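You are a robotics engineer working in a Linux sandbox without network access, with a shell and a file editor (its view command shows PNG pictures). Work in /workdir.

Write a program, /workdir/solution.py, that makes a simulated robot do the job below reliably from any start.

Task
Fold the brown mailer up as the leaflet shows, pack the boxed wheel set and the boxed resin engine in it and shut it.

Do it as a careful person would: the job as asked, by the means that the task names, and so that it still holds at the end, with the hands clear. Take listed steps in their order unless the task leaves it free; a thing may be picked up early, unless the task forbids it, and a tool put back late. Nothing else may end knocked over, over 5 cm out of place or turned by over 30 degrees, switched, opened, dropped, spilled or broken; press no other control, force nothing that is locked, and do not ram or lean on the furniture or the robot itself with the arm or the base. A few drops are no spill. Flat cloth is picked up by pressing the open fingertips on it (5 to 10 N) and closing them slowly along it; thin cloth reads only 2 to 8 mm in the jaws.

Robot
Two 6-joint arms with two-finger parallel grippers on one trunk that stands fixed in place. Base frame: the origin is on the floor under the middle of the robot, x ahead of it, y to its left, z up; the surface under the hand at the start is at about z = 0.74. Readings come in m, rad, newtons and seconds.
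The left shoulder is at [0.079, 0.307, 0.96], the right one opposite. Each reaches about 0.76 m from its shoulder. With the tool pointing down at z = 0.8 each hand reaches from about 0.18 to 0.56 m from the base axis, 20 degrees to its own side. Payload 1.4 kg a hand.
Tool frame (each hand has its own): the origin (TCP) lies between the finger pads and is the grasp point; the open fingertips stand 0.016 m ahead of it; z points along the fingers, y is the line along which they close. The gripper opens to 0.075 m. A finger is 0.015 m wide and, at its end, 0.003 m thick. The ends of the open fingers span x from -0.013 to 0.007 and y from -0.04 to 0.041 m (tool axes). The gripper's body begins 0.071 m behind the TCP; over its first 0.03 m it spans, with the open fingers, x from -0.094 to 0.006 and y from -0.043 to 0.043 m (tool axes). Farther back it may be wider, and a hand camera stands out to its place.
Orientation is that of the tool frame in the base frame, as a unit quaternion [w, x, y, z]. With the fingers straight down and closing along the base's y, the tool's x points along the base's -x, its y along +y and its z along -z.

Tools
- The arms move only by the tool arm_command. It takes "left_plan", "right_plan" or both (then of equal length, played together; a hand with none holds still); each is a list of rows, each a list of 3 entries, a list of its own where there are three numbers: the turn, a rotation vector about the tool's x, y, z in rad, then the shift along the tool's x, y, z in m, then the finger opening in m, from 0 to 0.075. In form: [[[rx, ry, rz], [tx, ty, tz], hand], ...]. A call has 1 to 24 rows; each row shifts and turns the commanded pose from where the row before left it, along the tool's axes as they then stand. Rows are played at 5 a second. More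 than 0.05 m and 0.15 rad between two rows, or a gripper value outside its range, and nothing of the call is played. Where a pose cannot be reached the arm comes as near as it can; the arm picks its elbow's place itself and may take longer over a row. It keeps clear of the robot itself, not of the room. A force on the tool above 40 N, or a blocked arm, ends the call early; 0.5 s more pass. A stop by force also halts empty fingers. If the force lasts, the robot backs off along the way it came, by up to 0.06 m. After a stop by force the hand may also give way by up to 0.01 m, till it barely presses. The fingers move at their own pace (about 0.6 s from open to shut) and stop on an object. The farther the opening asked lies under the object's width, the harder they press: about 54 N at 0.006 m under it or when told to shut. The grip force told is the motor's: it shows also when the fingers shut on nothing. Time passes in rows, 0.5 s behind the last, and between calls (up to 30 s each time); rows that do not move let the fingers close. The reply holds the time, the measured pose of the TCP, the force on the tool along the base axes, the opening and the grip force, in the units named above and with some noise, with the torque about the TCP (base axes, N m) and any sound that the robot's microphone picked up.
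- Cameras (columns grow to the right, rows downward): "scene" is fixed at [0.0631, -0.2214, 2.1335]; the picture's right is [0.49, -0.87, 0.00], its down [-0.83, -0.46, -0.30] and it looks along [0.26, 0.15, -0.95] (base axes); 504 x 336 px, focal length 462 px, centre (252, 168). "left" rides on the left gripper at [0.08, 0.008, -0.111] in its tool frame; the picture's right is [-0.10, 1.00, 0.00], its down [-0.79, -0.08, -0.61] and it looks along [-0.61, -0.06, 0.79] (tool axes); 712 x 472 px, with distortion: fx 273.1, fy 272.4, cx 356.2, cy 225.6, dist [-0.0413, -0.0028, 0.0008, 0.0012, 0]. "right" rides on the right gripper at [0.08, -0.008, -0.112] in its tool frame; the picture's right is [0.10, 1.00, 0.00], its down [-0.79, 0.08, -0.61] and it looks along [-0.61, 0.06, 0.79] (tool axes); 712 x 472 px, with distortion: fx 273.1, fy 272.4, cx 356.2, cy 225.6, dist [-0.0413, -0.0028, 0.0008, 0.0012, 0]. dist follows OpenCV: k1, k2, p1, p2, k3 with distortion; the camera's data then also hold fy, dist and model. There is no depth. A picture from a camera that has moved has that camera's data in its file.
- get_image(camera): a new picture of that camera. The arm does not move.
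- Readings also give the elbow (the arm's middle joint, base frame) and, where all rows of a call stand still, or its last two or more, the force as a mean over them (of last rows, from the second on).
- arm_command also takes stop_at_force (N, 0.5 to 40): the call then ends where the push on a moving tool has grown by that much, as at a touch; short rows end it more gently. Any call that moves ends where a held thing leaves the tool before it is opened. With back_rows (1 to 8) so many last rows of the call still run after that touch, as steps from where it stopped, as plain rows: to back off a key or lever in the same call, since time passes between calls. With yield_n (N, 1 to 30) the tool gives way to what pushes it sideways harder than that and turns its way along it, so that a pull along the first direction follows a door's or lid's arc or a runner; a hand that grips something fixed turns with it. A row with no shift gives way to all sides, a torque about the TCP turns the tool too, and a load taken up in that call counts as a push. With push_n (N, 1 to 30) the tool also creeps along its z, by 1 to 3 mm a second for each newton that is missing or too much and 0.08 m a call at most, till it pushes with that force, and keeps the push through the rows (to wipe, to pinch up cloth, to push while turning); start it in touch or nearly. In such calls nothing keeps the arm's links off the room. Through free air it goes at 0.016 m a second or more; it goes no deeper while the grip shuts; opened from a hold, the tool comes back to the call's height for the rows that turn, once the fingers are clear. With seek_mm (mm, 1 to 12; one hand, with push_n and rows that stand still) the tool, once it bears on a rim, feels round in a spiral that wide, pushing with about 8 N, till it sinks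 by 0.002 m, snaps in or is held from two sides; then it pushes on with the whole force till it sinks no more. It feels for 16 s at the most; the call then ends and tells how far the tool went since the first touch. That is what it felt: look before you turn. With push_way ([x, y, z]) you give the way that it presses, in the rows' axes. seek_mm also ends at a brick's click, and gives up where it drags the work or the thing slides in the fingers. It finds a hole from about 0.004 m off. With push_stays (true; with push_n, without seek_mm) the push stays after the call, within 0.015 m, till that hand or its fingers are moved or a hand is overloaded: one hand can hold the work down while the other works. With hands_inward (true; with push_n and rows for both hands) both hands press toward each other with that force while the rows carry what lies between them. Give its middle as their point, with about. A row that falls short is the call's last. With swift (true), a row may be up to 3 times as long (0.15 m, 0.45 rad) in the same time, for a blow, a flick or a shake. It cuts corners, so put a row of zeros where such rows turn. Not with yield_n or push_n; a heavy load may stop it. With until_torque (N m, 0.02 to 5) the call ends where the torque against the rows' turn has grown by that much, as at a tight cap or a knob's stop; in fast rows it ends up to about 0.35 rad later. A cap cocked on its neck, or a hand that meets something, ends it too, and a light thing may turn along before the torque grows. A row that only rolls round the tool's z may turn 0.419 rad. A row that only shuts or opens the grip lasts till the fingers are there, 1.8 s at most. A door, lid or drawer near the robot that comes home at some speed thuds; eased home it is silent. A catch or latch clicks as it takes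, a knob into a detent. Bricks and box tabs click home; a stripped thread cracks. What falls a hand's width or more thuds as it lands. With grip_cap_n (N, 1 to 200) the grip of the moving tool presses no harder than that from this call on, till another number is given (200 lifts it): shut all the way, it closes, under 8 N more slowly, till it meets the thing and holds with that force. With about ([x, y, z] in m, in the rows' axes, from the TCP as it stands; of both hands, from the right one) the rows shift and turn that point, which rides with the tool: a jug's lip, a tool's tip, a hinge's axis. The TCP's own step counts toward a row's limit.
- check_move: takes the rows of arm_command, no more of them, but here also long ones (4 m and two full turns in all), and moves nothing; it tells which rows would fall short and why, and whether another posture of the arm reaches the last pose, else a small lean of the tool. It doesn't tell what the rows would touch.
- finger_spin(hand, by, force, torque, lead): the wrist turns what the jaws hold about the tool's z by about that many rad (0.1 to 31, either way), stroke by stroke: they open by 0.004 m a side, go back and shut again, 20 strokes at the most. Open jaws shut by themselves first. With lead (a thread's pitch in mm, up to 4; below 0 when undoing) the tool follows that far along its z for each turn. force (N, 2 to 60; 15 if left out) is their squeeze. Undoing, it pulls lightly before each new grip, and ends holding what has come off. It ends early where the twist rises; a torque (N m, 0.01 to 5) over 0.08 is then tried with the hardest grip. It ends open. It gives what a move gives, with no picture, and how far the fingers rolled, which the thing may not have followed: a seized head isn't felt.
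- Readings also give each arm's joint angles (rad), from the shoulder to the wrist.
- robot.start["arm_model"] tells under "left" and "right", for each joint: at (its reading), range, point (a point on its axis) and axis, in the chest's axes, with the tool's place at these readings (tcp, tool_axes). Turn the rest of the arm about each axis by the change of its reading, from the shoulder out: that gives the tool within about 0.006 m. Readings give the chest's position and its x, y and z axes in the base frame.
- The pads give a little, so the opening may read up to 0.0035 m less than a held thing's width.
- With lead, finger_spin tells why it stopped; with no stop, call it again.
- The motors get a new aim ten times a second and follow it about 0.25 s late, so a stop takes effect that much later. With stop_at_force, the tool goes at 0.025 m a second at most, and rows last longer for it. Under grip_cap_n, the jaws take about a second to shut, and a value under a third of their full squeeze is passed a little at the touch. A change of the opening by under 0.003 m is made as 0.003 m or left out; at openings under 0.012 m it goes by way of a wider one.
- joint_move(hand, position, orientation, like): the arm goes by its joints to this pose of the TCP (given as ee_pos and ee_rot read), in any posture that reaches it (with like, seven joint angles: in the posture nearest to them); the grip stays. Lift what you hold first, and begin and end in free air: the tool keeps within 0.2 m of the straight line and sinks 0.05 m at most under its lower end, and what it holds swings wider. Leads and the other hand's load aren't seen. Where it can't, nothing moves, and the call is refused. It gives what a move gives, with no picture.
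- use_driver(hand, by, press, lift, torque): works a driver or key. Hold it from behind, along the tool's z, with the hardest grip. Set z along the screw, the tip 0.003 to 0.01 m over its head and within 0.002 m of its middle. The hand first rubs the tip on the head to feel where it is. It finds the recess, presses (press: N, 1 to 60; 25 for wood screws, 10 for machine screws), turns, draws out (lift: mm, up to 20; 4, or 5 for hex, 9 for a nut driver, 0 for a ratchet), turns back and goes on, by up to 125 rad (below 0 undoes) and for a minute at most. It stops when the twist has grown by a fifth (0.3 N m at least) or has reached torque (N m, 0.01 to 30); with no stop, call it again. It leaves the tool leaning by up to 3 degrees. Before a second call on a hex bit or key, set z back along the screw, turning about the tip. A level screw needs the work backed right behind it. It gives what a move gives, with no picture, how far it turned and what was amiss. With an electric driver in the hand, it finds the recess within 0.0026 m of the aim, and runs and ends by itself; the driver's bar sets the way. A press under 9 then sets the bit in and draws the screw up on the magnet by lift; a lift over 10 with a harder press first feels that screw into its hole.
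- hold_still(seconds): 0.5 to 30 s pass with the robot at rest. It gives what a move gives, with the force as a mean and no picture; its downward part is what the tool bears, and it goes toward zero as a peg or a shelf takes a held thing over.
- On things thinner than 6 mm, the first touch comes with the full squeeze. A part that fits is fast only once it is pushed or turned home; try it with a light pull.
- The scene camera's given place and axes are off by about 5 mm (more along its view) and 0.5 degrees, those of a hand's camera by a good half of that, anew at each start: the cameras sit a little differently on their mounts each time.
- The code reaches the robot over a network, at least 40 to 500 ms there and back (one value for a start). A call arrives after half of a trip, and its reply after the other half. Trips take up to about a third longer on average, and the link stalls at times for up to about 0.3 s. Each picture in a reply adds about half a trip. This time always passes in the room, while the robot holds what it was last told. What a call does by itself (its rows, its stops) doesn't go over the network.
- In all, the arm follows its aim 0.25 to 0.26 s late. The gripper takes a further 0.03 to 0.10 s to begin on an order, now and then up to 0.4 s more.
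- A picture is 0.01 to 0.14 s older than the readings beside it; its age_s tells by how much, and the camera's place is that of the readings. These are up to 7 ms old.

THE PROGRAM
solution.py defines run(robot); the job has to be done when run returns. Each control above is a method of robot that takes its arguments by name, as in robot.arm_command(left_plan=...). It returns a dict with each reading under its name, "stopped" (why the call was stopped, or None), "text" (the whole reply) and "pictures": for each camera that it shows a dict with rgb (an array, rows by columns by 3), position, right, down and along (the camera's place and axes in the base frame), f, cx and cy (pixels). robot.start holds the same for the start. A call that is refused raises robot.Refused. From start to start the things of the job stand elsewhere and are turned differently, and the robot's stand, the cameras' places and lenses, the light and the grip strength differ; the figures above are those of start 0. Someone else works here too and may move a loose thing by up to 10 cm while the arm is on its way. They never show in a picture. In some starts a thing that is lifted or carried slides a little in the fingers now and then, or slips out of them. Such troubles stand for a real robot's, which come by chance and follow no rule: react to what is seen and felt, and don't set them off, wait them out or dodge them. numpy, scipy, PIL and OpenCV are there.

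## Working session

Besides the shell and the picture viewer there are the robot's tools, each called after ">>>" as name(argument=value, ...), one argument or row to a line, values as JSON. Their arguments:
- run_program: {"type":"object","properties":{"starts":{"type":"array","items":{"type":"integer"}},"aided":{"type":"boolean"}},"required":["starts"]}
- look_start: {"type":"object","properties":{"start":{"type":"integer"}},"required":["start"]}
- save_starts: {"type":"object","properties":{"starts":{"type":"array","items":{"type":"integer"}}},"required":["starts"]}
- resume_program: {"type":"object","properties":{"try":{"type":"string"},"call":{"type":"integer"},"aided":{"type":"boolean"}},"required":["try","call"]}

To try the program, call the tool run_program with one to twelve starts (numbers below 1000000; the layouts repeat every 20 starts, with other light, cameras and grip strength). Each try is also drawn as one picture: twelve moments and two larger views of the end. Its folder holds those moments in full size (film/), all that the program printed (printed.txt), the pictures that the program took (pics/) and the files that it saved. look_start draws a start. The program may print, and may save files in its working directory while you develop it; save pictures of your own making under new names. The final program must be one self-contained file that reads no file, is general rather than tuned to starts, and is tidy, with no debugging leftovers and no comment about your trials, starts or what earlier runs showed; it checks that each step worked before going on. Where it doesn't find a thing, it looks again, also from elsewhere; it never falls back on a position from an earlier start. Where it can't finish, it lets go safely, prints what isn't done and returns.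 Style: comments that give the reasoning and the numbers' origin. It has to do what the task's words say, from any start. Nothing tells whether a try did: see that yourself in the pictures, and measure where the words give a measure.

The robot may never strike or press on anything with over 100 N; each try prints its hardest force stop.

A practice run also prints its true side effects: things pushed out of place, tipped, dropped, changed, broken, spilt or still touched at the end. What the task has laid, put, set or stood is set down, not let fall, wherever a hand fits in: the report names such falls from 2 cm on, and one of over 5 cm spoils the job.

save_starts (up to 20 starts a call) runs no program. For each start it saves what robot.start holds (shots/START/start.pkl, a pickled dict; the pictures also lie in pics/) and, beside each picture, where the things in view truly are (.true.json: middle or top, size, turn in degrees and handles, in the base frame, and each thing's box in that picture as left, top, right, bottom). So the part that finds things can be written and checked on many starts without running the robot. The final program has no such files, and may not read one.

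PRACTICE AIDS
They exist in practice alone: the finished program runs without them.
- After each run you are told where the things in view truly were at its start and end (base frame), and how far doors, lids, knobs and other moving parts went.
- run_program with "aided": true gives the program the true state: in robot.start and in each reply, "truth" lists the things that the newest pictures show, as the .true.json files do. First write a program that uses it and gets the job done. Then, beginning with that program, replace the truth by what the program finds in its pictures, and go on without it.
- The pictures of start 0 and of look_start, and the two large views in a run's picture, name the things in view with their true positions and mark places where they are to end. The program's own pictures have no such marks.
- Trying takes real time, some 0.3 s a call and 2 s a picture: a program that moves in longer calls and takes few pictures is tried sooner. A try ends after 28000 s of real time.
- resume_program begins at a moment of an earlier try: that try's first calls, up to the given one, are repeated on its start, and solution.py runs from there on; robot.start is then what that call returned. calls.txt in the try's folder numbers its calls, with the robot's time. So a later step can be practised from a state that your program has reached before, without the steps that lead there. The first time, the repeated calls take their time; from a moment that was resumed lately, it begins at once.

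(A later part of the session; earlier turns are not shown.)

```bash
cd /workdir && cat src/b_vision.py
```

```text
# --------------------------------------------------------------------------- pictures

# How an edge shows: as a step to the brighter ground, as a step between two panels, as a thin dark
# line (the cut face) or as a wide, faint one (a flat crease).
RIM, INNER, CUT, CREASE, HIDDEN = range(5)


P = dict(hue=0.5, base=0.2)


def blur(image, width):
    return cv2.GaussianBlur(image, (0, 0), width)


def edge_field(image, faint, usable, width, surround):
    """Cosine and sine of twice the slope's direction, which makes both signs of an edge alike.

    Slopes under `faint` count little, and taking off the surround's mean removes the wood's grain."""
    down, right = np.gradient(image)
    field = np.dstack([right ** 2 - down ** 2, 2 * right * down]) * (usable / (right ** 2 + down ** 2 + faint ** 2))[..., None]
    return (blur(field, width) - blur(field, surround)) * usable[..., None]


class View:
    """A picture with its camera; `q` and `tool` are the readings of the arm that carries it."""

    # Corners of a finger (mm, tool frame, y from its pad): the tip, the foot and the palm.
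    FINGER = np.array([(x, y, z) for xs, ys, z in (((-8, 5), (0, 3), 16), ((-88, 7), (0, 23), -58), ((-94, 7), (0, 30), -95))
                       for x in xs for y in ys]) * MM

    def __init__(self, name, picture, q=None, tool=None, opening=0):
        self.name, self.q, self.tool = name, q, tool
        self.rgb = np.asarray(picture["rgb"])
        self.focal = np.array([picture["f"], picture.get("fy", picture["f"])])
        self.centre = np.array([picture["cx"], picture["cy"]]) - 0.5
        self.dist = np.asarray(picture.get("dist", np.zeros(5)), float)
        axes = np.array([picture["right"], picture["down"], picture["along"]]).T
        self.told = np.array(picture["position"], float), turn(rotvec(axes))
        self.eye, self.axes = self.told
        colour = self.rgb.astype(np.float32)
        self.log = np.log((colour[..., 0] + colour[..., 1]) / 2 + 8)
        # Card and wood are warm in colour, and the card is the redder one. The robot is dark grey.
        red, green, blue = np.log(blur(colour, 1) + 3).transpose(2, 0, 1)
        self.warm = red - blue > 0.25
        self.hue = (red - green - 0.45 * (green - blue)) * self.warm
        robot = cv2.morphologyEx(np.uint8((red - blue < 0.35) & (red < np.log(110))), cv2.MORPH_OPEN, np.ones((5, 5)))
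        for side in (-1, 1) if tool else ():
            corners = tool[0] + (self.FINGER + [0, opening / 2, 0]) * [1, side, 1] @ tool[1].T
            cv2.fillConvexPoly(robot, cv2.convexHull(self.project(corners).astype(np.int32)), 1)
        self.usable = 1 - cv2.dilate(robot, np.ones((9, 9)))
        self.fields = {}

    def correct(self, twist):
        """Put the camera at its told pose, shifted and turned by twist."""
        self.eye, self.axes = self.told[0] + twist[:3], turn(twist[3:]) @ self.told[1]

    def project(self, points):
        """Pixels of points; those out of the lens's field go far off the picture."""
        c = (points - self.eye) @ self.axes
        xy = c[..., :2] / np.maximum(c[..., 2:], 1e-3)
        x, y, r2 = xy[..., 0], xy[..., 1], dot(xy, xy)
        k1, k2, p1, p2, k3 = self.dist
        gain = 1 + r2 * (k1 + r2 * (k2 + r2 * k3))
        bent = np.stack([x * gain + 2 * p1 * x * y + p2 * (r2 + 2 * x * x),
                         y * gain + p1 * (r2 + 2 * y * y) + 2 * p2 * x * y], -1)
        return np.where(((r2 < 4) & (c[..., 2] > 0.01))[..., None], bent * self.focal + self.centre, -1000.0)

    @staticmethod
    def sample(image, pixels, how=cv2.INTER_LINEAR):
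        grid = pixels.astype(np.float32).reshape(pixels.shape[0], -1, 2)
        return cv2.remap(image, grid, None, how).reshape(pixels.shape[:-1] + image.shape[2:])

    def outline(self, mailer, k=slice(None)):
        """The marks k as they would show: place, pixel, outward direction in the picture, and kind of edge."""
        at, normal, face = mailer.marks(k)
        hidden, backed = mailer.cover(self.eye, at + 1.5 * MM * normal)
        sight = unit(self.eye - at)
        cut = (dot(sight, normal) > 0.12) & ~MARK_CREASE[k]
        flat = MARK_CREASE[k] & (np.abs(mailer.state[..., 2 + MARK_PANEL[k]]) < 0.5)
        at = at + face * (np.sign(dot(sight, face)) * ~cut * CARD / 2 * MM)[..., None]
        pixel = self.project(at)
        along = unit(self.project(at + np.cross(face, normal) * MM) - pixel)
        across = along[..., ::-1] * [-1, 1] * np.sign(dot(sight, face))[..., None]
        return at, pixel, across, np.select([hidden, cut, flat, backed], [HIDDEN, CUT, CREASE, INNER], RIM)

    def evidence(self, mailer, reach):
        """How much the picture looks like an edge at up to `reach` pixels across each visible mark."""
        outline = self.outline(mailer)
        k = np.flatnonzero(outline[3] != HIDDEN)
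        at, pixel, across, kind = (part[k] for part in outline)
        offsets = np.arange(-reach - 6, reach + 6.1, 0.5)
        line = pixel[:, None] + offsets[:, None] * across[:, None]
        along = across[:, None, ::-1] * [1, -1]
        profile = np.mean([self.sample(self.log, line + i * along) for i in (-1.5, -0.5, 0.5, 1.5)], 0)
        usable = self.sample(self.usable, line, cv2.INTER_NEAREST)
        usable = cv2.erode(usable, np.ones((1, 9), np.uint8))
        step = gaussian_filter1d(profile, 1.6, order=1) * 6
        thin = gaussian_filter1d(profile, 2.2, order=2) * 14
        wide = gaussian_filter1d(profile, 4.0, order=2) * 60
        strength = np.choose(kind[:, None], [step, np.abs(step), thin, wide])
        strength = np.tanh(np.maximum(strength, 0) / 0.15) * usable
        return k, at, pixel, across, offsets[12:-12], strength[:, 12:-12], usable[:, len(offsets) // 2] > 0

    def field(self, width):
        """Edge direction and the slope of the hue at each pixel, smeared over `width` pixels."""
        if width not in self.fields:
            edges = edge_field(blur(self.log, 0.9), 0.02, self.usable, width, 3 * width + 3)
            redder = np.dstack(np.gradient(blur(self.hue, width + 0.5))[::-1]) * (width + 0.5)
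            self.fields[width] = np.dstack([edges, redder])
        return self.fields[width]

    def score(self, mailer, k, width):
        """A quick measure of how well the marks k lie on edges, for many states of the mailer at once."""
        at, pixel, across, kind = self.outline(mailer, k)
        field, (c, s) = self.sample(self.field(width), pixel), np.moveaxis(across, -1, 0)
        edge = (field[..., 0] * (c * c - s * s) + field[..., 1] * 2 * c * s) * (1 + width / 2)
        redder = np.tanh(-dot(field[..., 2:], across) / 0.015) * (kind == RIM)
        return ((edge + P['hue'] * redder - P['base']) * (kind != HIDDEN) * self.sample(self.usable, pixel, cv2.INTER_NEAREST)).sum(-1)

    def slopes(self, mailer, k, at, pixel, across):
        """Pixels that each mark moves across its edge with the camera's twist and the mailer's state."""
        g = np.stack([dot(self.project(at + e * 1e-4) - pixel, across) for e in np.eye(3)], 1) / 1e-4
        g[np.abs(g).max(1) > 1e5] = 0
        return np.hstack([dot(mailer.motion(k, at), g[:, None]), -g, -np.cross(at - self.eye, g)])


def fit(views, mailer, mean, cov, start=None, widths=(8, 5, 3, 2, 1.4, 1.2)):
    """Fit [change of the mailer's state, each camera's twist], with a Gaussian prior, to the pictures' edges.

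    Returns the values, the pictures' information on them and, for each picture and mark, how well
    it found an edge (nan where it is hidden)."""
    z, size = (mean if start is None else start).copy(), len(mailer.state)
    for width in widths:
        shape, rows = mailer.moved(z[:size]), []
        for i, view in enumerate(views):
            view.correct(z[size + 6 * i:][:6])
            k, at, pixel, across, offsets, strength, usable = view.evidence(shape, int(2.5 * width) + 1)
            slopes = view.slopes(shape, k, at, pixel, across)
            slopes = np.hstack([slopes[:, :size], np.kron(np.eye(len(views))[i], slopes[:, size:])])
            rows.append((k + i * len(MARK_PANEL), slopes, strength, usable))
        k, J, strength, usable = map(np.concatenate, zip(*rows))
        before, after = np.roll(strength, 1, 1), np.roll(strength, -1, 1)
        peaks = ((strength >= before) & (strength > after)) * strength ** 2
        places = offsets + np.clip((before - after) / 4 / np.minimum(before + after - 2 * strength, -1e-9), -0.25, 0.25)
        z0 = z
        for _ in range(5):
            pull = peaks * np.exp(-0.5 * ((places - (J @ (z - z0))[:, None]) / width) ** 2)
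            total = pull.sum(1)
            found = total / (total + 0.1)
            # Neighbouring marks err alike, so about ten of them count as one measurement.
            weighted = J.T * found / (10 * width ** 2)
            info = weighted @ J
            target = weighted @ ((pull * places).sum(1) / (total + 1e-9) + J @ (z0 - mean))
            z = mean + cov @ np.linalg.solve(info @ cov + np.eye(len(z)), target)
    for view, twist in zip(views, z[size:].reshape(-1, 6)):
        view.correct(twist)
    support = np.full((len(views), len(MARK_PANEL)), np.nan)
    support.flat[k[usable]] = found[usable]
    return z, info, support


def search_blank(view):
    """The likeliest (x, y, yaw) of the flat blank, by matching edge directions on the table's plane."""
    cell = 0.003
    xs, ys = np.arange(-0.1, 0.9, cell), np.arange(-0.65, 0.65, cell)
    plane = np.stack(np.broadcast_arrays(xs[:, None], ys, TABLE + CARD * MM), -1)
    pixels = view.project(plane)
    flat = blur(view.sample(blur(view.log, 0.7), pixels), 0.8)
    warm = cv2.morphologyEx(np.uint8(view.warm), cv2.MORPH_CLOSE, np.ones((5, 5)))
    usable = cv2.erode(view.sample(view.usable * warm, pixels, cv2.INTER_NEAREST), np.ones((7, 7)))
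    spectrum = np.fft.fft2(edge_field(flat, 0.015, usable, 1.2, 6) @ [-1, 1j], (360, 450))
    best = (-np.inf,)
    for yaw in np.radians(np.arange(-60, 61, 2.5)):
        R = turn([0, 0, yaw])
        cells = np.round(MARK_AT @ R.T / cell).astype(int)
        pattern = np.zeros(spectrum.shape, complex)
        pattern[cells[:, 0], cells[:, 1]] = (MARK_NORMAL @ R.T @ [1, 1j, 0]) ** 2
        match = np.fft.ifft2(spectrum * np.conj(np.fft.fft2(pattern))).real[:len(xs), :len(ys)]
        i, j = np.unravel_index(match.argmax(), match.shape)
        best = max(best, (match[i, j], xs[i], ys[j], yaw))
    return best


def find_fingertip(view, expected):
    """The pixel of a dark fingertip before a bright ground near `expected`, or None."""
    u, v = np.round(expected).astype(int) - 24
    zoom = 4
    patch = cv2.resize(view.rgb[v:v + 48, u:u + 48, 0].astype(np.float32), None, fx=zoom, fy=zoom)
    dark, ground = np.percentile(patch, 3), np.median(patch[:20 * zoom])
    _, labels, stats, _ = cv2.connectedComponentsWithStats((patch < (dark + ground) / 2).astype(np.uint8))
    if ground < 2 * dark or len(stats) < 2:
        return None
    rows, columns = np.nonzero(labels == 1 + stats[1:, cv2.CC_STAT_AREA].argmax())
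    top = rows < rows.min() + 3 * zoom
    # The top three rows of a clean tip are four to seven pixels wide.
    if rows.min() == 0 or not 9 < top.sum() / zoom ** 2 < 24 or (rows < rows.min() + 10 * zoom).sum() > 130 * zoom ** 2:
        return None
    return np.array([u, v - 1.7]) + (np.array([columns[top].mean(), rows[top].mean()]) + 0.5) / zoom - 0.5


class Calibration:
    """A Kalman filter over the arms' errors, the cameras' mounts and the flat blank's place."""

    ARM = {"left": slice(0, 15), "right": slice(15, 30)}
    MOUNT = {"left": slice(30, 36), "right": slice(36, 42), "scene": slice(42, 48)}
    PLACE = slice(48, 51)
    PLAY = np.radians([0.2, 0.15, 0.15, 0.25, 0.25, 0.35])   # backlash, anew in each picture
    FINGERTIPS = np.array([[0.005, -0.0398, 0.0165], [0.005, 0.0398, 0.0165]])

    def __init__(self, arms):
        self.arms = arms
        mount = np.r_[[0.003] * 3, [0.005] * 3]
        self.x = np.zeros(51)
        self.cov = np.diag(np.r_[Arm.SPREAD, Arm.SPREAD, mount, mount, 2.5 * mount, 0.03, 0.03, 0.08] ** 2)

    def basis(self, view):
        """The camera's twist for each entry of the state, and the covariance of the rest of it."""
        A, play = np.zeros((6, 51)), np.zeros((6, 6))
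        if view.name == "scene":
            A[:, self.MOUNT["scene"]] = np.eye(6)
        else:
            arm = self.arms[view.name]
            A[:, self.ARM[view.name]] = arm.error_basis(view.q, view.told[0])
            A[:, self.MOUNT[view.name]] = np.kron(np.eye(2), view.tool[1])
            play = arm.jacobian(view.q, view.told[0]) * self.PLAY
        return A, play @ play.T

    def error(self, hand, q):
        """Shift and turn from the read pose of a hand to its true one."""
        p, R, _, _ = self.arms[hand].forward(q)
        lever = R @ CAMERA       # the model was fitted at the camera
        twist = self.arms[hand].error_basis(q, p + lever) @ self.x[self.ARM[hand]]
        return twist[:3] + lever - turn(twist[3:]) @ lever, turn(twist[3:])

    def learn_mount(self, view):
        """Where the open fingertips show in the picture tells how the camera sits on the hand."""
        p, R = view.tool
        tips = p + self.FINGERTIPS @ R.T

        def pixels(mount):
            view.correct(np.kron(np.eye(2), R) @ mount)
            return view.project(tips).ravel()

        expected = pixels(np.zeros(6))
        seen = [find_fingertip(view, e) for e in expected.reshape(2, 2)]
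        if any(s is None for s in seen):
            return False
        H = np.zeros((4, 51))
        H[:, self.MOUNT[view.name]] = np.array([pixels(e * 1e-3) - expected for e in np.eye(6)]).T / 1e-3
        surprise = np.ravel(seen) - expected - H @ self.x
        S = H @ self.cov @ H.T + 0.4 ** 2 * np.eye(4)
        if surprise @ np.linalg.solve(S, surprise) > 25:
            return False
        gain = self.cov @ H.T @ np.linalg.inv(S)
        self.x, self.cov = self.x + gain @ surprise, self.cov - gain @ S @ gain.T
        return True

    def match(self, view, blank):
        """Fit the flat blank from several first guesses. Returns the marks' support and the new x, cov."""
        camera, play = self.basis(view)
        A = np.zeros((len(blank.state) + 6, 51))
        A[:3, self.PLACE], A[-6:] = np.eye(3), camera
        mean, cov = A @ self.x, A @ self.cov @ A.T
        cov[-6:, -6:] += play
        results = [fit([view], blank, mean, cov, start) for start in first_guesses(view, blank, mean, cov)]
        z, info, support = max(results, key=lambda result: np.nansum(result[2]))
        free = np.r_[:3, -6:0]
        A, cov, info = A[free], cov[free][:, free], info[free][:, free]
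        gain = self.cov @ A.T @ np.linalg.inv(cov)
        shrink = cov - np.linalg.inv(np.linalg.inv(cov) + info)
        return support, self.x + gain @ (z - mean)[free], self.cov - gain @ shrink @ gain.T


def first_guesses(view, mailer, mean, cov, count=3):
    """The prior's mean, and those of many draws from the prior that put the most marks on edges."""
    view.correct(mean[-6:])
    shape = mailer.moved(mean[:-6])
    reach = 60
    k, at, pixel, across, _, strength, _ = view.evidence(shape, reach)
    J = view.slopes(shape, k, at, pixel, across)
    values, vectors = np.linalg.eigh(cov)
    root = vectors * np.sqrt(np.maximum(values, 0))
    random = np.random.default_rng(0)
    draws = random.standard_normal((3000, len(mean)))
    for width, jitter in ((4, 0.3), (3, 0.15), (2, 0.08), (1.5, 0)):
        soft = gaussian_filter1d(strength, 2 * width) - gaussian_filter1d(strength, 8 * width)
        soft[:, [0, -1]] = 0
        cells = np.clip(2 * (draws @ (J @ root).T + reach) + 0.5, 0, 4 * reach).astype(int)
        draws = draws[np.argsort(-soft[np.arange(len(k)), cells].sum(1))[:40]]
        if jitter:
            draws = np.repeat(draws, 50, 0) + jitter * random.standard_normal((2000, len(mean)))
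    return [mean] + [mean + root @ d for d in draws[:count * 8:8]]


class Sighting:
    """Finds the mailer's place and folds in a pair of pictures, from how it stood and how it should stand now."""

    def __init__(self, views, calibration, before, expected, firm):
        self.views, self.before, self.expected = views, before, expected
        self.free = np.array([name not in firm for name in NAMES[1:]])
        self.change = expected.state - before.state
        # Folds that were not worked on keep their angle within a few degrees; the narrow tops hardly show theirs.
        folds = [0.02 if name.endswith("top") else 0.06 for name in NAMES[1:]]
        self.spread = np.r_[0.05, 0.05, 0.3, (folds + 0.15 * np.abs(self.change[3:])) * self.free]
        bases = [calibration.basis(view) for view in views]
        self.twists = np.concatenate([A @ calibration.x for A, _ in bases])
        self.cov = block_diag(np.diag(self.spread ** 2), *(A @ calibration.cov @ A.T + play for A, play in bases))
        self.aim(self.twists)
        self.random = np.random.default_rng(0)

    def aim(self, twists):
        for view, twist in zip(self.views, twists.reshape(-1, 6)):
            view.correct(twist)

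    def scores(self, states, k, width):
        return np.concatenate([sum(view.score(Mailer.of(batch), k, width) for view in self.views)
                               for batch in np.array_split(states, 1 + len(states) // 100)])

    def refine(self, state, widths=(4, 2.5, 1.6, 1.2)):
        """The nearest good fit: its worth, the state, the cameras' twists and the share of marks that found an edge."""
        size = len(state)
        z, _, support = fit(self.views, Mailer.of(state), np.r_[np.zeros(size), self.twists], self.cov, widths=widths)
        state = state + z[:size]
        return self.scores(state[None], slice(None), 1.2)[0] - self.cost(state), state, z[size:], np.nanmean(support)

    def cost(self, states):
        """What the pictures must gain to make us believe in folds other than the expected ones."""
        off = (states - self.expected.state)[..., 3:]
        beyond = np.abs(off + self.change[3:] / 2) - np.abs(self.change[3:]) / 2
        return (P['c1'] * np.abs(off) + P['c2'] * np.maximum(beyond, 0)).sum(-1)

    def places(self, state, reach, count):
        """The best few places for this shape of the mailer, by drawing at random and closing in on the best draws."""
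        states = np.tile(state, (count, 1))
        states[:, :3] += self.random.uniform(-1, 1, (count, 3)) * reach - self.random.uniform(0, 1, (count, 1)) ** 3 * self.change[:3]
        for width, jitter in ((4, 0.005), (4, 0.003), (2, 0.0015), (2, 0)):
            states = states[np.argsort(-self.scores(states, slice(None, None, 9), width))[:12]]
            if jitter:
                states = np.repeat(states, 8, 0)
                states[:, :3] += self.random.normal(0, jitter, (len(states), 3)) * [1, 1, 7]
        return states[:1]

    def refold(self, best):
        """Swing each fold through its range, and keep what fits the pictures better."""
        angles = np.radians(np.arange(-36, 141, 3))
        for i in np.flatnonzero(self.free) + 1:
            if NAMES[i].endswith("top"):
                continue
            self.aim(best[2])
            k = np.flatnonzero(CARRIES[i, MARK_PANEL])[::2]
            states = np.tile(best[1], (len(angles) + 1, 1))
            states[1:, 2 + i] = angles
            sunk = Mailer.of(states).marks(k)[0][..., 2].min(1) < TABLE - 0.004
            worth = 2 * self.scores(states, k, 2) - self.cost(states) - 1000 * sunk
            worth[1:][np.abs(angles - best[1][2 + i]) < 0.1] = -np.inf
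            j = 1 + worth[1:].argmax()
            if worth[j] > worth[0] - P['try']:
                best = max(best, self.refine(states[j]), key=lambda fitted: fitted[0])
        return best

    def solve(self):
        starts = [self.expected.state, *self.places(self.expected.state, (0.02, 0.02, 0.12), 300)]
        best = self.refold(max(map(self.refine, starts), key=lambda fitted: fitted[0]))
        self.aim(best[2])
        return best


P.update({'c1': 5, 'c2': 20, 'try': 3})
```

```bash
cd /workdir && cat src/c_rig.py src/d_job.py
```

```text
# --------------------------------------------------------------------------- moving

class Trouble(Exception):
    """A move did not work; the step may be tried again."""


class Failure(Exception):
    """A step did not work in spite of new tries."""


class Pose(NamedTuple):
    """TCP, tool axes and opening of a hand, and the force (N) to push with at `contact` (tool frame)."""
    p: np.ndarray
    R: np.ndarray
    opening: float
    push: np.ndarray = np.zeros(3)
    contact: np.ndarray = np.zeros(3)

    def toward(self, other, share):
        """Part of the way to another pose, with the contact point going in a straight line."""
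        p, _, opening, push, contact = (a + share * (b - a) for a, b in zip(self, other))
        R = self.R @ turn(share * rotvec(self.R.T @ other.R))
        return Pose(p + (self.R + share * (other.R - self.R) - R) @ contact, R, opening, push, contact)

    def rows_to(self, other, step):
        return max(np.linalg.norm(other.p - self.p) / step, abs(other.opening - self.opening) / (2 * step),
                   np.linalg.norm(rotvec(self.R.T @ other.R)) / min(0.13, 10 * step),
                   np.linalg.norm(other.push - self.push) / min(4, 700 * step))


class Rig:
    """The two arms, moved by their true poses in the base frame."""

    # Corners of the hand in the tool frame: fingertips, palm and camera.
    OUTLINE = np.array([(x, s * y, z) for s in (-1, 1) for x, y, z in
                        ((4, 40, 16), (6, 55, -71), (-94, 55, -71), (105, 22, -102), (105, 22, -138))]) * MM

    def __init__(self, robot):
        self.robot, self.reading = robot, robot.start
        chest = np.array(robot.start["chest position"])
        self.arms = {h: Arm(robot.start["arm_model"][h], chest) for h in HANDS}
        self.calibration = Calibration(self.arms)
        self.command = {h: read_pose(robot.start, h) for h in HANDS}
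        self.aim = {h: Pose(*self.command[h], OPEN) for h in HANDS}
        self.slack = {h: np.zeros(6) for h in HANDS}
        self.carrying = False

    def joints(self, hand):
        return np.array(self.reading[hand + "_joint angles"])[Arm.JOINTS]

    def pose(self, hand):
        p, R = read_pose(self.reading, hand)
        shift, twist = self.calibration.error(hand, self.joints(hand))
        return Pose(p + shift, twist @ R, self.reading[hand + "_grip_width"])

    def force(self, hand):
        """The force with which the contact point pushes, from how far the soft joints are bent."""
        arm, (p, R) = self.arms[hand], read_pose(self.reading, hand)
        q = arm.inverse(p, R, self.joints(hand))[0]
        bent = arm.inverse(*self.command[hand], q)[0] - q - self.slack[hand]
        return np.linalg.lstsq((arm.jacobian(q, p + R @ self.aim[hand].contact)[:3] / Arm.STIFFNESS).T, bent, rcond=None)[0]

    def look(self, camera):
        picture = self.robot.get_image(camera=camera)["pictures"][camera]
        if camera == "scene":
            return View(camera, picture)
        return View(camera, picture, self.joints(camera), read_pose(self.reading, camera), self.reading[camera + "_grip_width"])

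    def ease(self, hand, poses):
        """Least room that the poses leave: degrees to a joint's end, or mm to the table or the robot's own body."""
        arm, q, least = self.arms[hand], np.array([0, 0.2, 1.6, 1.3, 1.57, 0]), np.inf
        for p, R, opening, push, contact in poses:
            table = (p + self.OUTLINE[self.OUTLINE[:, 2] < 0] @ R.T)[:, 2] - TABLE
            q = arm.inverse(p, R, q)[0]
            shift, twist = self.calibration.error(hand, q)
            q, miss = arm.inverse(p - shift, twist.T @ R, q)
            led = arm.lead(q, p - shift + R @ contact, push)
            p, R, _, _ = arm.forward(led)
            ends = np.degrees(np.minimum(led - arm.limits[:, 0], arm.limits[:, 1] - led)) - [0, 0, 20, 0, 10, 0]
            x, _, z = (p + self.OUTLINE @ R.T).T
            body = np.where(z > 0.88, np.hypot(np.maximum(x - 0.15, 0), z - 0.88), x - 0.15) - 0.015
            least = min(least, ends.min() - 3 * miss / MM, body.min() / MM, table.min() / MM)
        return least

    def plan(self, paths, step):
        """Commanded poses, row by row, that lead each hand through its poses; None if out of reach."""
        rows = {h: [] for h in paths}
        q, last = {h: self.joints(h) for h in paths}, dict(self.aim)
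        slack = dict(self.slack)
        for goals in zip(*paths.values()):
            goals = dict(zip(paths, goals))
            count = 1 + int(max(last[h].rows_to(goal, step) for h, goal in goals.items()))
            for (h, goal), i in itertools.product(goals.items(), range(count)):
                p, R, opening, push, contact = last[h].toward(goal, (i + 1) / count)
                before = q[h]
                for _ in range(2):
                    shift, twist = self.calibration.error(h, q[h])
                    q[h], miss = self.arms[h].inverse(p - shift, twist.T @ R, q[h])
                # Fast rows are in free air, where the nearest pose will do.
                if miss > (0.03 if step > 0.014 else 0.01):
                    return None
                if rows[h]:
                    slack[h] = np.clip(slack[h] + 2 * (q[h] - before), -Arm.DRAG, Arm.DRAG)
                led = self.arms[h].lead(q[h] + slack[h], p - shift + R @ contact, push)
                rows[h].append(Pose(*self.arms[h].forward(led)[:2], opening))
            last.update(goals)
        self.slack = slack
        return rows

    def move(self, step=0.03, rest=0, squeeze=None, **paths):
        """Lead the named hands through a pose or a list of poses, by at most `step` m a row."""
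        paths = {h: path if isinstance(path, list) else [path] for h, path in paths.items()}
        longest = max(map(len, paths.values()))
        paths = {h: path + path[-1:] * (longest - len(path)) for h, path in paths.items()}
        poses = self.plan(paths, step)
        if poses is None:
            raise Trouble("a pose is out of reach")
        self.aim.update({h: path[-1] for h, path in paths.items()})
        self.play({h: rows + rows[-1:] * rest for h, rows in poses.items()}, squeeze)
        if step >= 0.02:
            for hand in paths:
                self.trim(hand)

    def trim(self, hand):
        """Rows are relative, so the command is known only by reckoning; in free air the readings correct it."""
        arm, reckoned = self.arms[hand], Pose(*self.command[hand], 0)
        q = arm.inverse(*read_pose(self.reading, hand), self.joints(hand))[0]
        seen = Pose(*arm.forward(q + self.slack[hand])[:2], 0)
        if np.linalg.norm(seen.p - reckoned.p) < 0.02:
            self.command[hand] = reckoned.toward(seen, 0.4)[:2]

    def sweep(self, most, step=0.01, **paths):
        """Move against a load: each leg pushes with the force felt on the last one, up to `most` N."""
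        for goals in zip(*paths.values()):
            self.move(step, **{h: goal._replace(push=goal.push + limited(self.force(h), most)) for h, goal in zip(paths, goals)})

    def play(self, poses, squeeze):
        """Send commanded poses, 24 to a call."""
        options = {"grip_cap_n": squeeze} if squeeze else {}
        while any(poses.values()):
            # After a stop the command starts again at the measured pose, so the way back may need several rows.
            now = {h: Pose(*self.command[h], poses[h][0].opening) for h in poses}
            count = int(max(now[h].rows_to(poses[h][0], 0.04) for h in poses))
            poses = {h: [now[h].toward(rows[0], (i + 1) / (count + 1)) for i in range(count)] + rows
                     for h, rows in poses.items()}
            plans = {h + "_plan": [self.row(h, *pose[:3]) for pose in rows[:24]] for h, rows in poses.items()}
            self.reading, options = self.robot.arm_command(**plans, **options), {}
            stop = self.reading["stopped"]
            short = {key.split()[0]: why for key, why in self.reading.items() if "out of reach" in key}
            played = int(re.search(r"\d+", stop or max(short.values(), default="24")).group())
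            if stop:
                held = {h: Pose(*self.command[h], self.aim[h].opening) for h in HANDS}
                self.command = {h: read_pose(self.reading, h) for h in HANDS}
                # Card that swings between the fingers counts as a lost thing; that is no reason to give up.
                if "held thing left" not in stop or self.carrying:
                    raise Trouble(f"a move ended early: {stop}")
                length = max(map(len, poses.values()))
                poses, played = {h: poses.get(h, [held[h]] * length) for h in HANDS}, played - 1
            elif short:
                # The call ends at a row that falls short, and the command stays where the arm got to.
                for h, rows in poses.items():
                    before, after = ([now[h]] + rows)[played - 1:played + 1]
                    shift, angle = map(float, re.search(r"by (\S+) m and (\S+) rad", short.get(h, "by 0 m and 0 rad")).groups())
                    missing = max(shift / (np.linalg.norm(after.p - before.p) + 1e-6),
                                  angle / (np.linalg.norm(rotvec(before.R.T @ after.R)) + 1e-6))
                    self.command[h] = after.toward(before, min(missing, 1))[:2]
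                if played <= count:
                    raise Trouble(f"a move fell short: {max(short.values())}")
            poses = {h: rows[played:] for h, rows in poses.items()}

    def row(self, hand, p, R, opening):
        p0, R0 = self.command[hand]
        self.command[hand] = p, R
        return [rotvec(R0.T @ R).tolist(), (R0.T @ (p - p0)).tolist(), float(np.clip(opening, 0, OPEN))]


def pointing(azimuth, tilt=0, roll=0):
    """Tool axes with the fingers `tilt` degrees off straight down toward `azimuth`; unrolled, the camera trails."""
    return rot("z", azimuth) @ rot("y", -tilt) @ rot("z", roll) @ DOWN


def toward(dx, dy, camera):
    """Tool axes with the fingers slanting by dx and dy degrees toward x and y, and the camera at azimuth `camera`."""
    z = unit(np.array([*np.tan(np.radians([dx, dy])), -1]))
    return turn(unit(np.cross([0, 0, -1], z)) * np.arccos(-z[2])) @ rot("z", camera + 180) @ DOWN


def edgewise(azimuth, camera):
    """Tool axes with the fingers in a panel's plane toward `azimuth`, the camera to their left (1) or right (-1)."""
    return pointing(azimuth, 90, -90 * camera)


class Job:
    def __init__(self, robot):
        self.rig = Rig(robot)
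        self.mailer = None
        self.seen = {}

    def at(self, hand, point, R, opening=0, finger=0, push=(0, 0, 0), frame=None):
        """Pose with a fingertip (-1, 1, or 0 for midway) at `point`.

        All is in mm and the mailer's frame, written for the left hand and mirrored for the right."""
        mirror, frame = np.array([1, SIDE[hand], 1]), frame or self.mailer
        axes = frame.axes * mirror
        R, tip = axes @ R * mirror, np.array([4, finger * opening / 2, 16]) * mirror * MM
        return Pose(frame.origin + axes @ point * MM - R @ tip, R, opening * MM, axes @ push, tip)

    def on(self, hand, panel, point, R, opening=0, finger=0, push=(0, 0, 0), **folds):
        """As `at`, for a place on the flat blank that is carried along by `panel` as the creases stand, or as `folds` say."""
        shape = self.mailer.folded(hand, **folds)
        carry, origin = (part[NAMES.index(panel_name(hand, panel))] for part in shape.frames())
        carry = carry @ shape.axes.T
        flat = self.at(hand, point, R, opening, finger, push)
        return flat._replace(p=origin + carry @ (flat.p - shape.origin), R=carry @ flat.R)

    def place(self, hand, panel, point, **folds):
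        """Where a place on the flat blank gets to, in the terms of `at`."""
        pose = self.on(hand, panel, point, DOWN, **folds)
        return (pose.p + pose.R @ pose.contact - self.mailer.origin) @ self.mailer.axes * [1, SIDE[hand], 1] / MM

    def park(self, hand, opening=0):
        return Pose(np.array([0.3, SIDE[hand] * 0.42, 0.94]), rot("z", -SIDE[hand] * 30) @ rot("y", -10) @ DOWN, opening)

    def calibrate(self):
        rig, cal = self.rig, self.rig.calibration
        rig.move(**{h: Pose(np.array([0.3, SIDE[h] * 0.2, 0.95]), rot("z", -SIDE[h] * 60) @ DOWN, OPEN) for h in HANDS})
        views = [rig.look(h) for h in HANDS]
        mounted = {v.name: cal.learn_mount(v) for v in views}
        rig.move(**{h: self.park(h) for h in HANDS})
        views.append(rig.look("scene"))
        found = sorted(((search_blank(v), v) for v in views), key=lambda f: -f[0][0])
        blank = Mailer(*found[0][0][1:])
        def learn(view):
            support, cal.x, cal.cov = cal.match(view, blank)
            self.mailer = blank.moved(np.r_[cal.x[cal.PLACE], np.zeros(16)])
            LOG(view.name, int(np.nansum(support)), np.isfinite(support).sum(), self.mailer.state[:3] * [1000, 1000, 57.3])
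        for _, view in found:
            learn(view)
        for h in HANDS:
            for point, azimuth, tilt, roll in (((40, 140, 90), -90, 35, 0), ((30, 40, 150), -50, 15, 0), ((30, 0, 90), -30, 30, 50),
                                               ((60, 0, 70), -50, 5, 0), ((0, 0, 80), -60, 30, -70), ((20, 100, 60), -70, 5, -30)):
                try:
                    rig.move(**{h: self.at(h, point, pointing(azimuth, tilt, roll), 0 if mounted[h] else 75)})
                except Trouble:
                    LOG('skip', h, point)
                    continue
                view = rig.look(h)
                mounted[h] = mounted[h] or cal.learn_mount(view)
                learn(view)
            rig.move(**{h: self.park(h)})
        LOG(mounted)

    def lookout(self, hand):
        """A pose from which a hand's camera sees the mailer past the shut fingers."""
        frame = Mailer(*np.clip(self.mailer.state[:3], (0.32, -0.1, -0.1), (0.45, 0.1, 0.1)))
        if self.mailer["left inner"] > 70 and self.mailer["right inner"] > 70 and self.mailer["right top"] > 75:
            return self.at(hand, (-50, 210, 240), pointing(-62, 40), frame=frame)
        return self.at(hand, (-60, 145, 200), pointing(-56, 16), frame=frame)

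    def survey(self, *hands):
        """Look at the mailer with the given hands, or both, and update its place and folds."""
        hands = hands or HANDS
        self.glide(**{h: self.lookout(h) for h in hands})
        self.track([self.rig.look(h) for h in HANDS])

    def aside(self, hand):
        self.glide(**{hand: self.park(hand)})

    def let_go(self):
        rig = self.rig
        rig.aim = {h: rig.pose(h) for h in HANDS}
        rig.move(step=0.01, squeeze=200, **{h: pose._replace(opening=min(OPEN, pose.opening + 0.016)) for h, pose in rig.aim.items()})
        rig.move(step=0.015, **{h: pose._replace(p=pose.p - 0.05 * pose.R[:, 2] + [0, 0, 0.04]) for h, pose in rig.aim.items()})

    def step(self, what, done, action, *arguments, ahead=None, tries=3):
        """Do something until the pictures show that it is done."""
        for _ in range(tries):
            if done():
                return
            if ahead:
                self.centre(*ahead)
            self.note(what)
            try:
                action(*arguments)
            except Trouble as trouble:
                LOG('TROUBLE', trouble)
                self.let_go()
            self.survey()
        if not done():
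            raise Failure(what)
```

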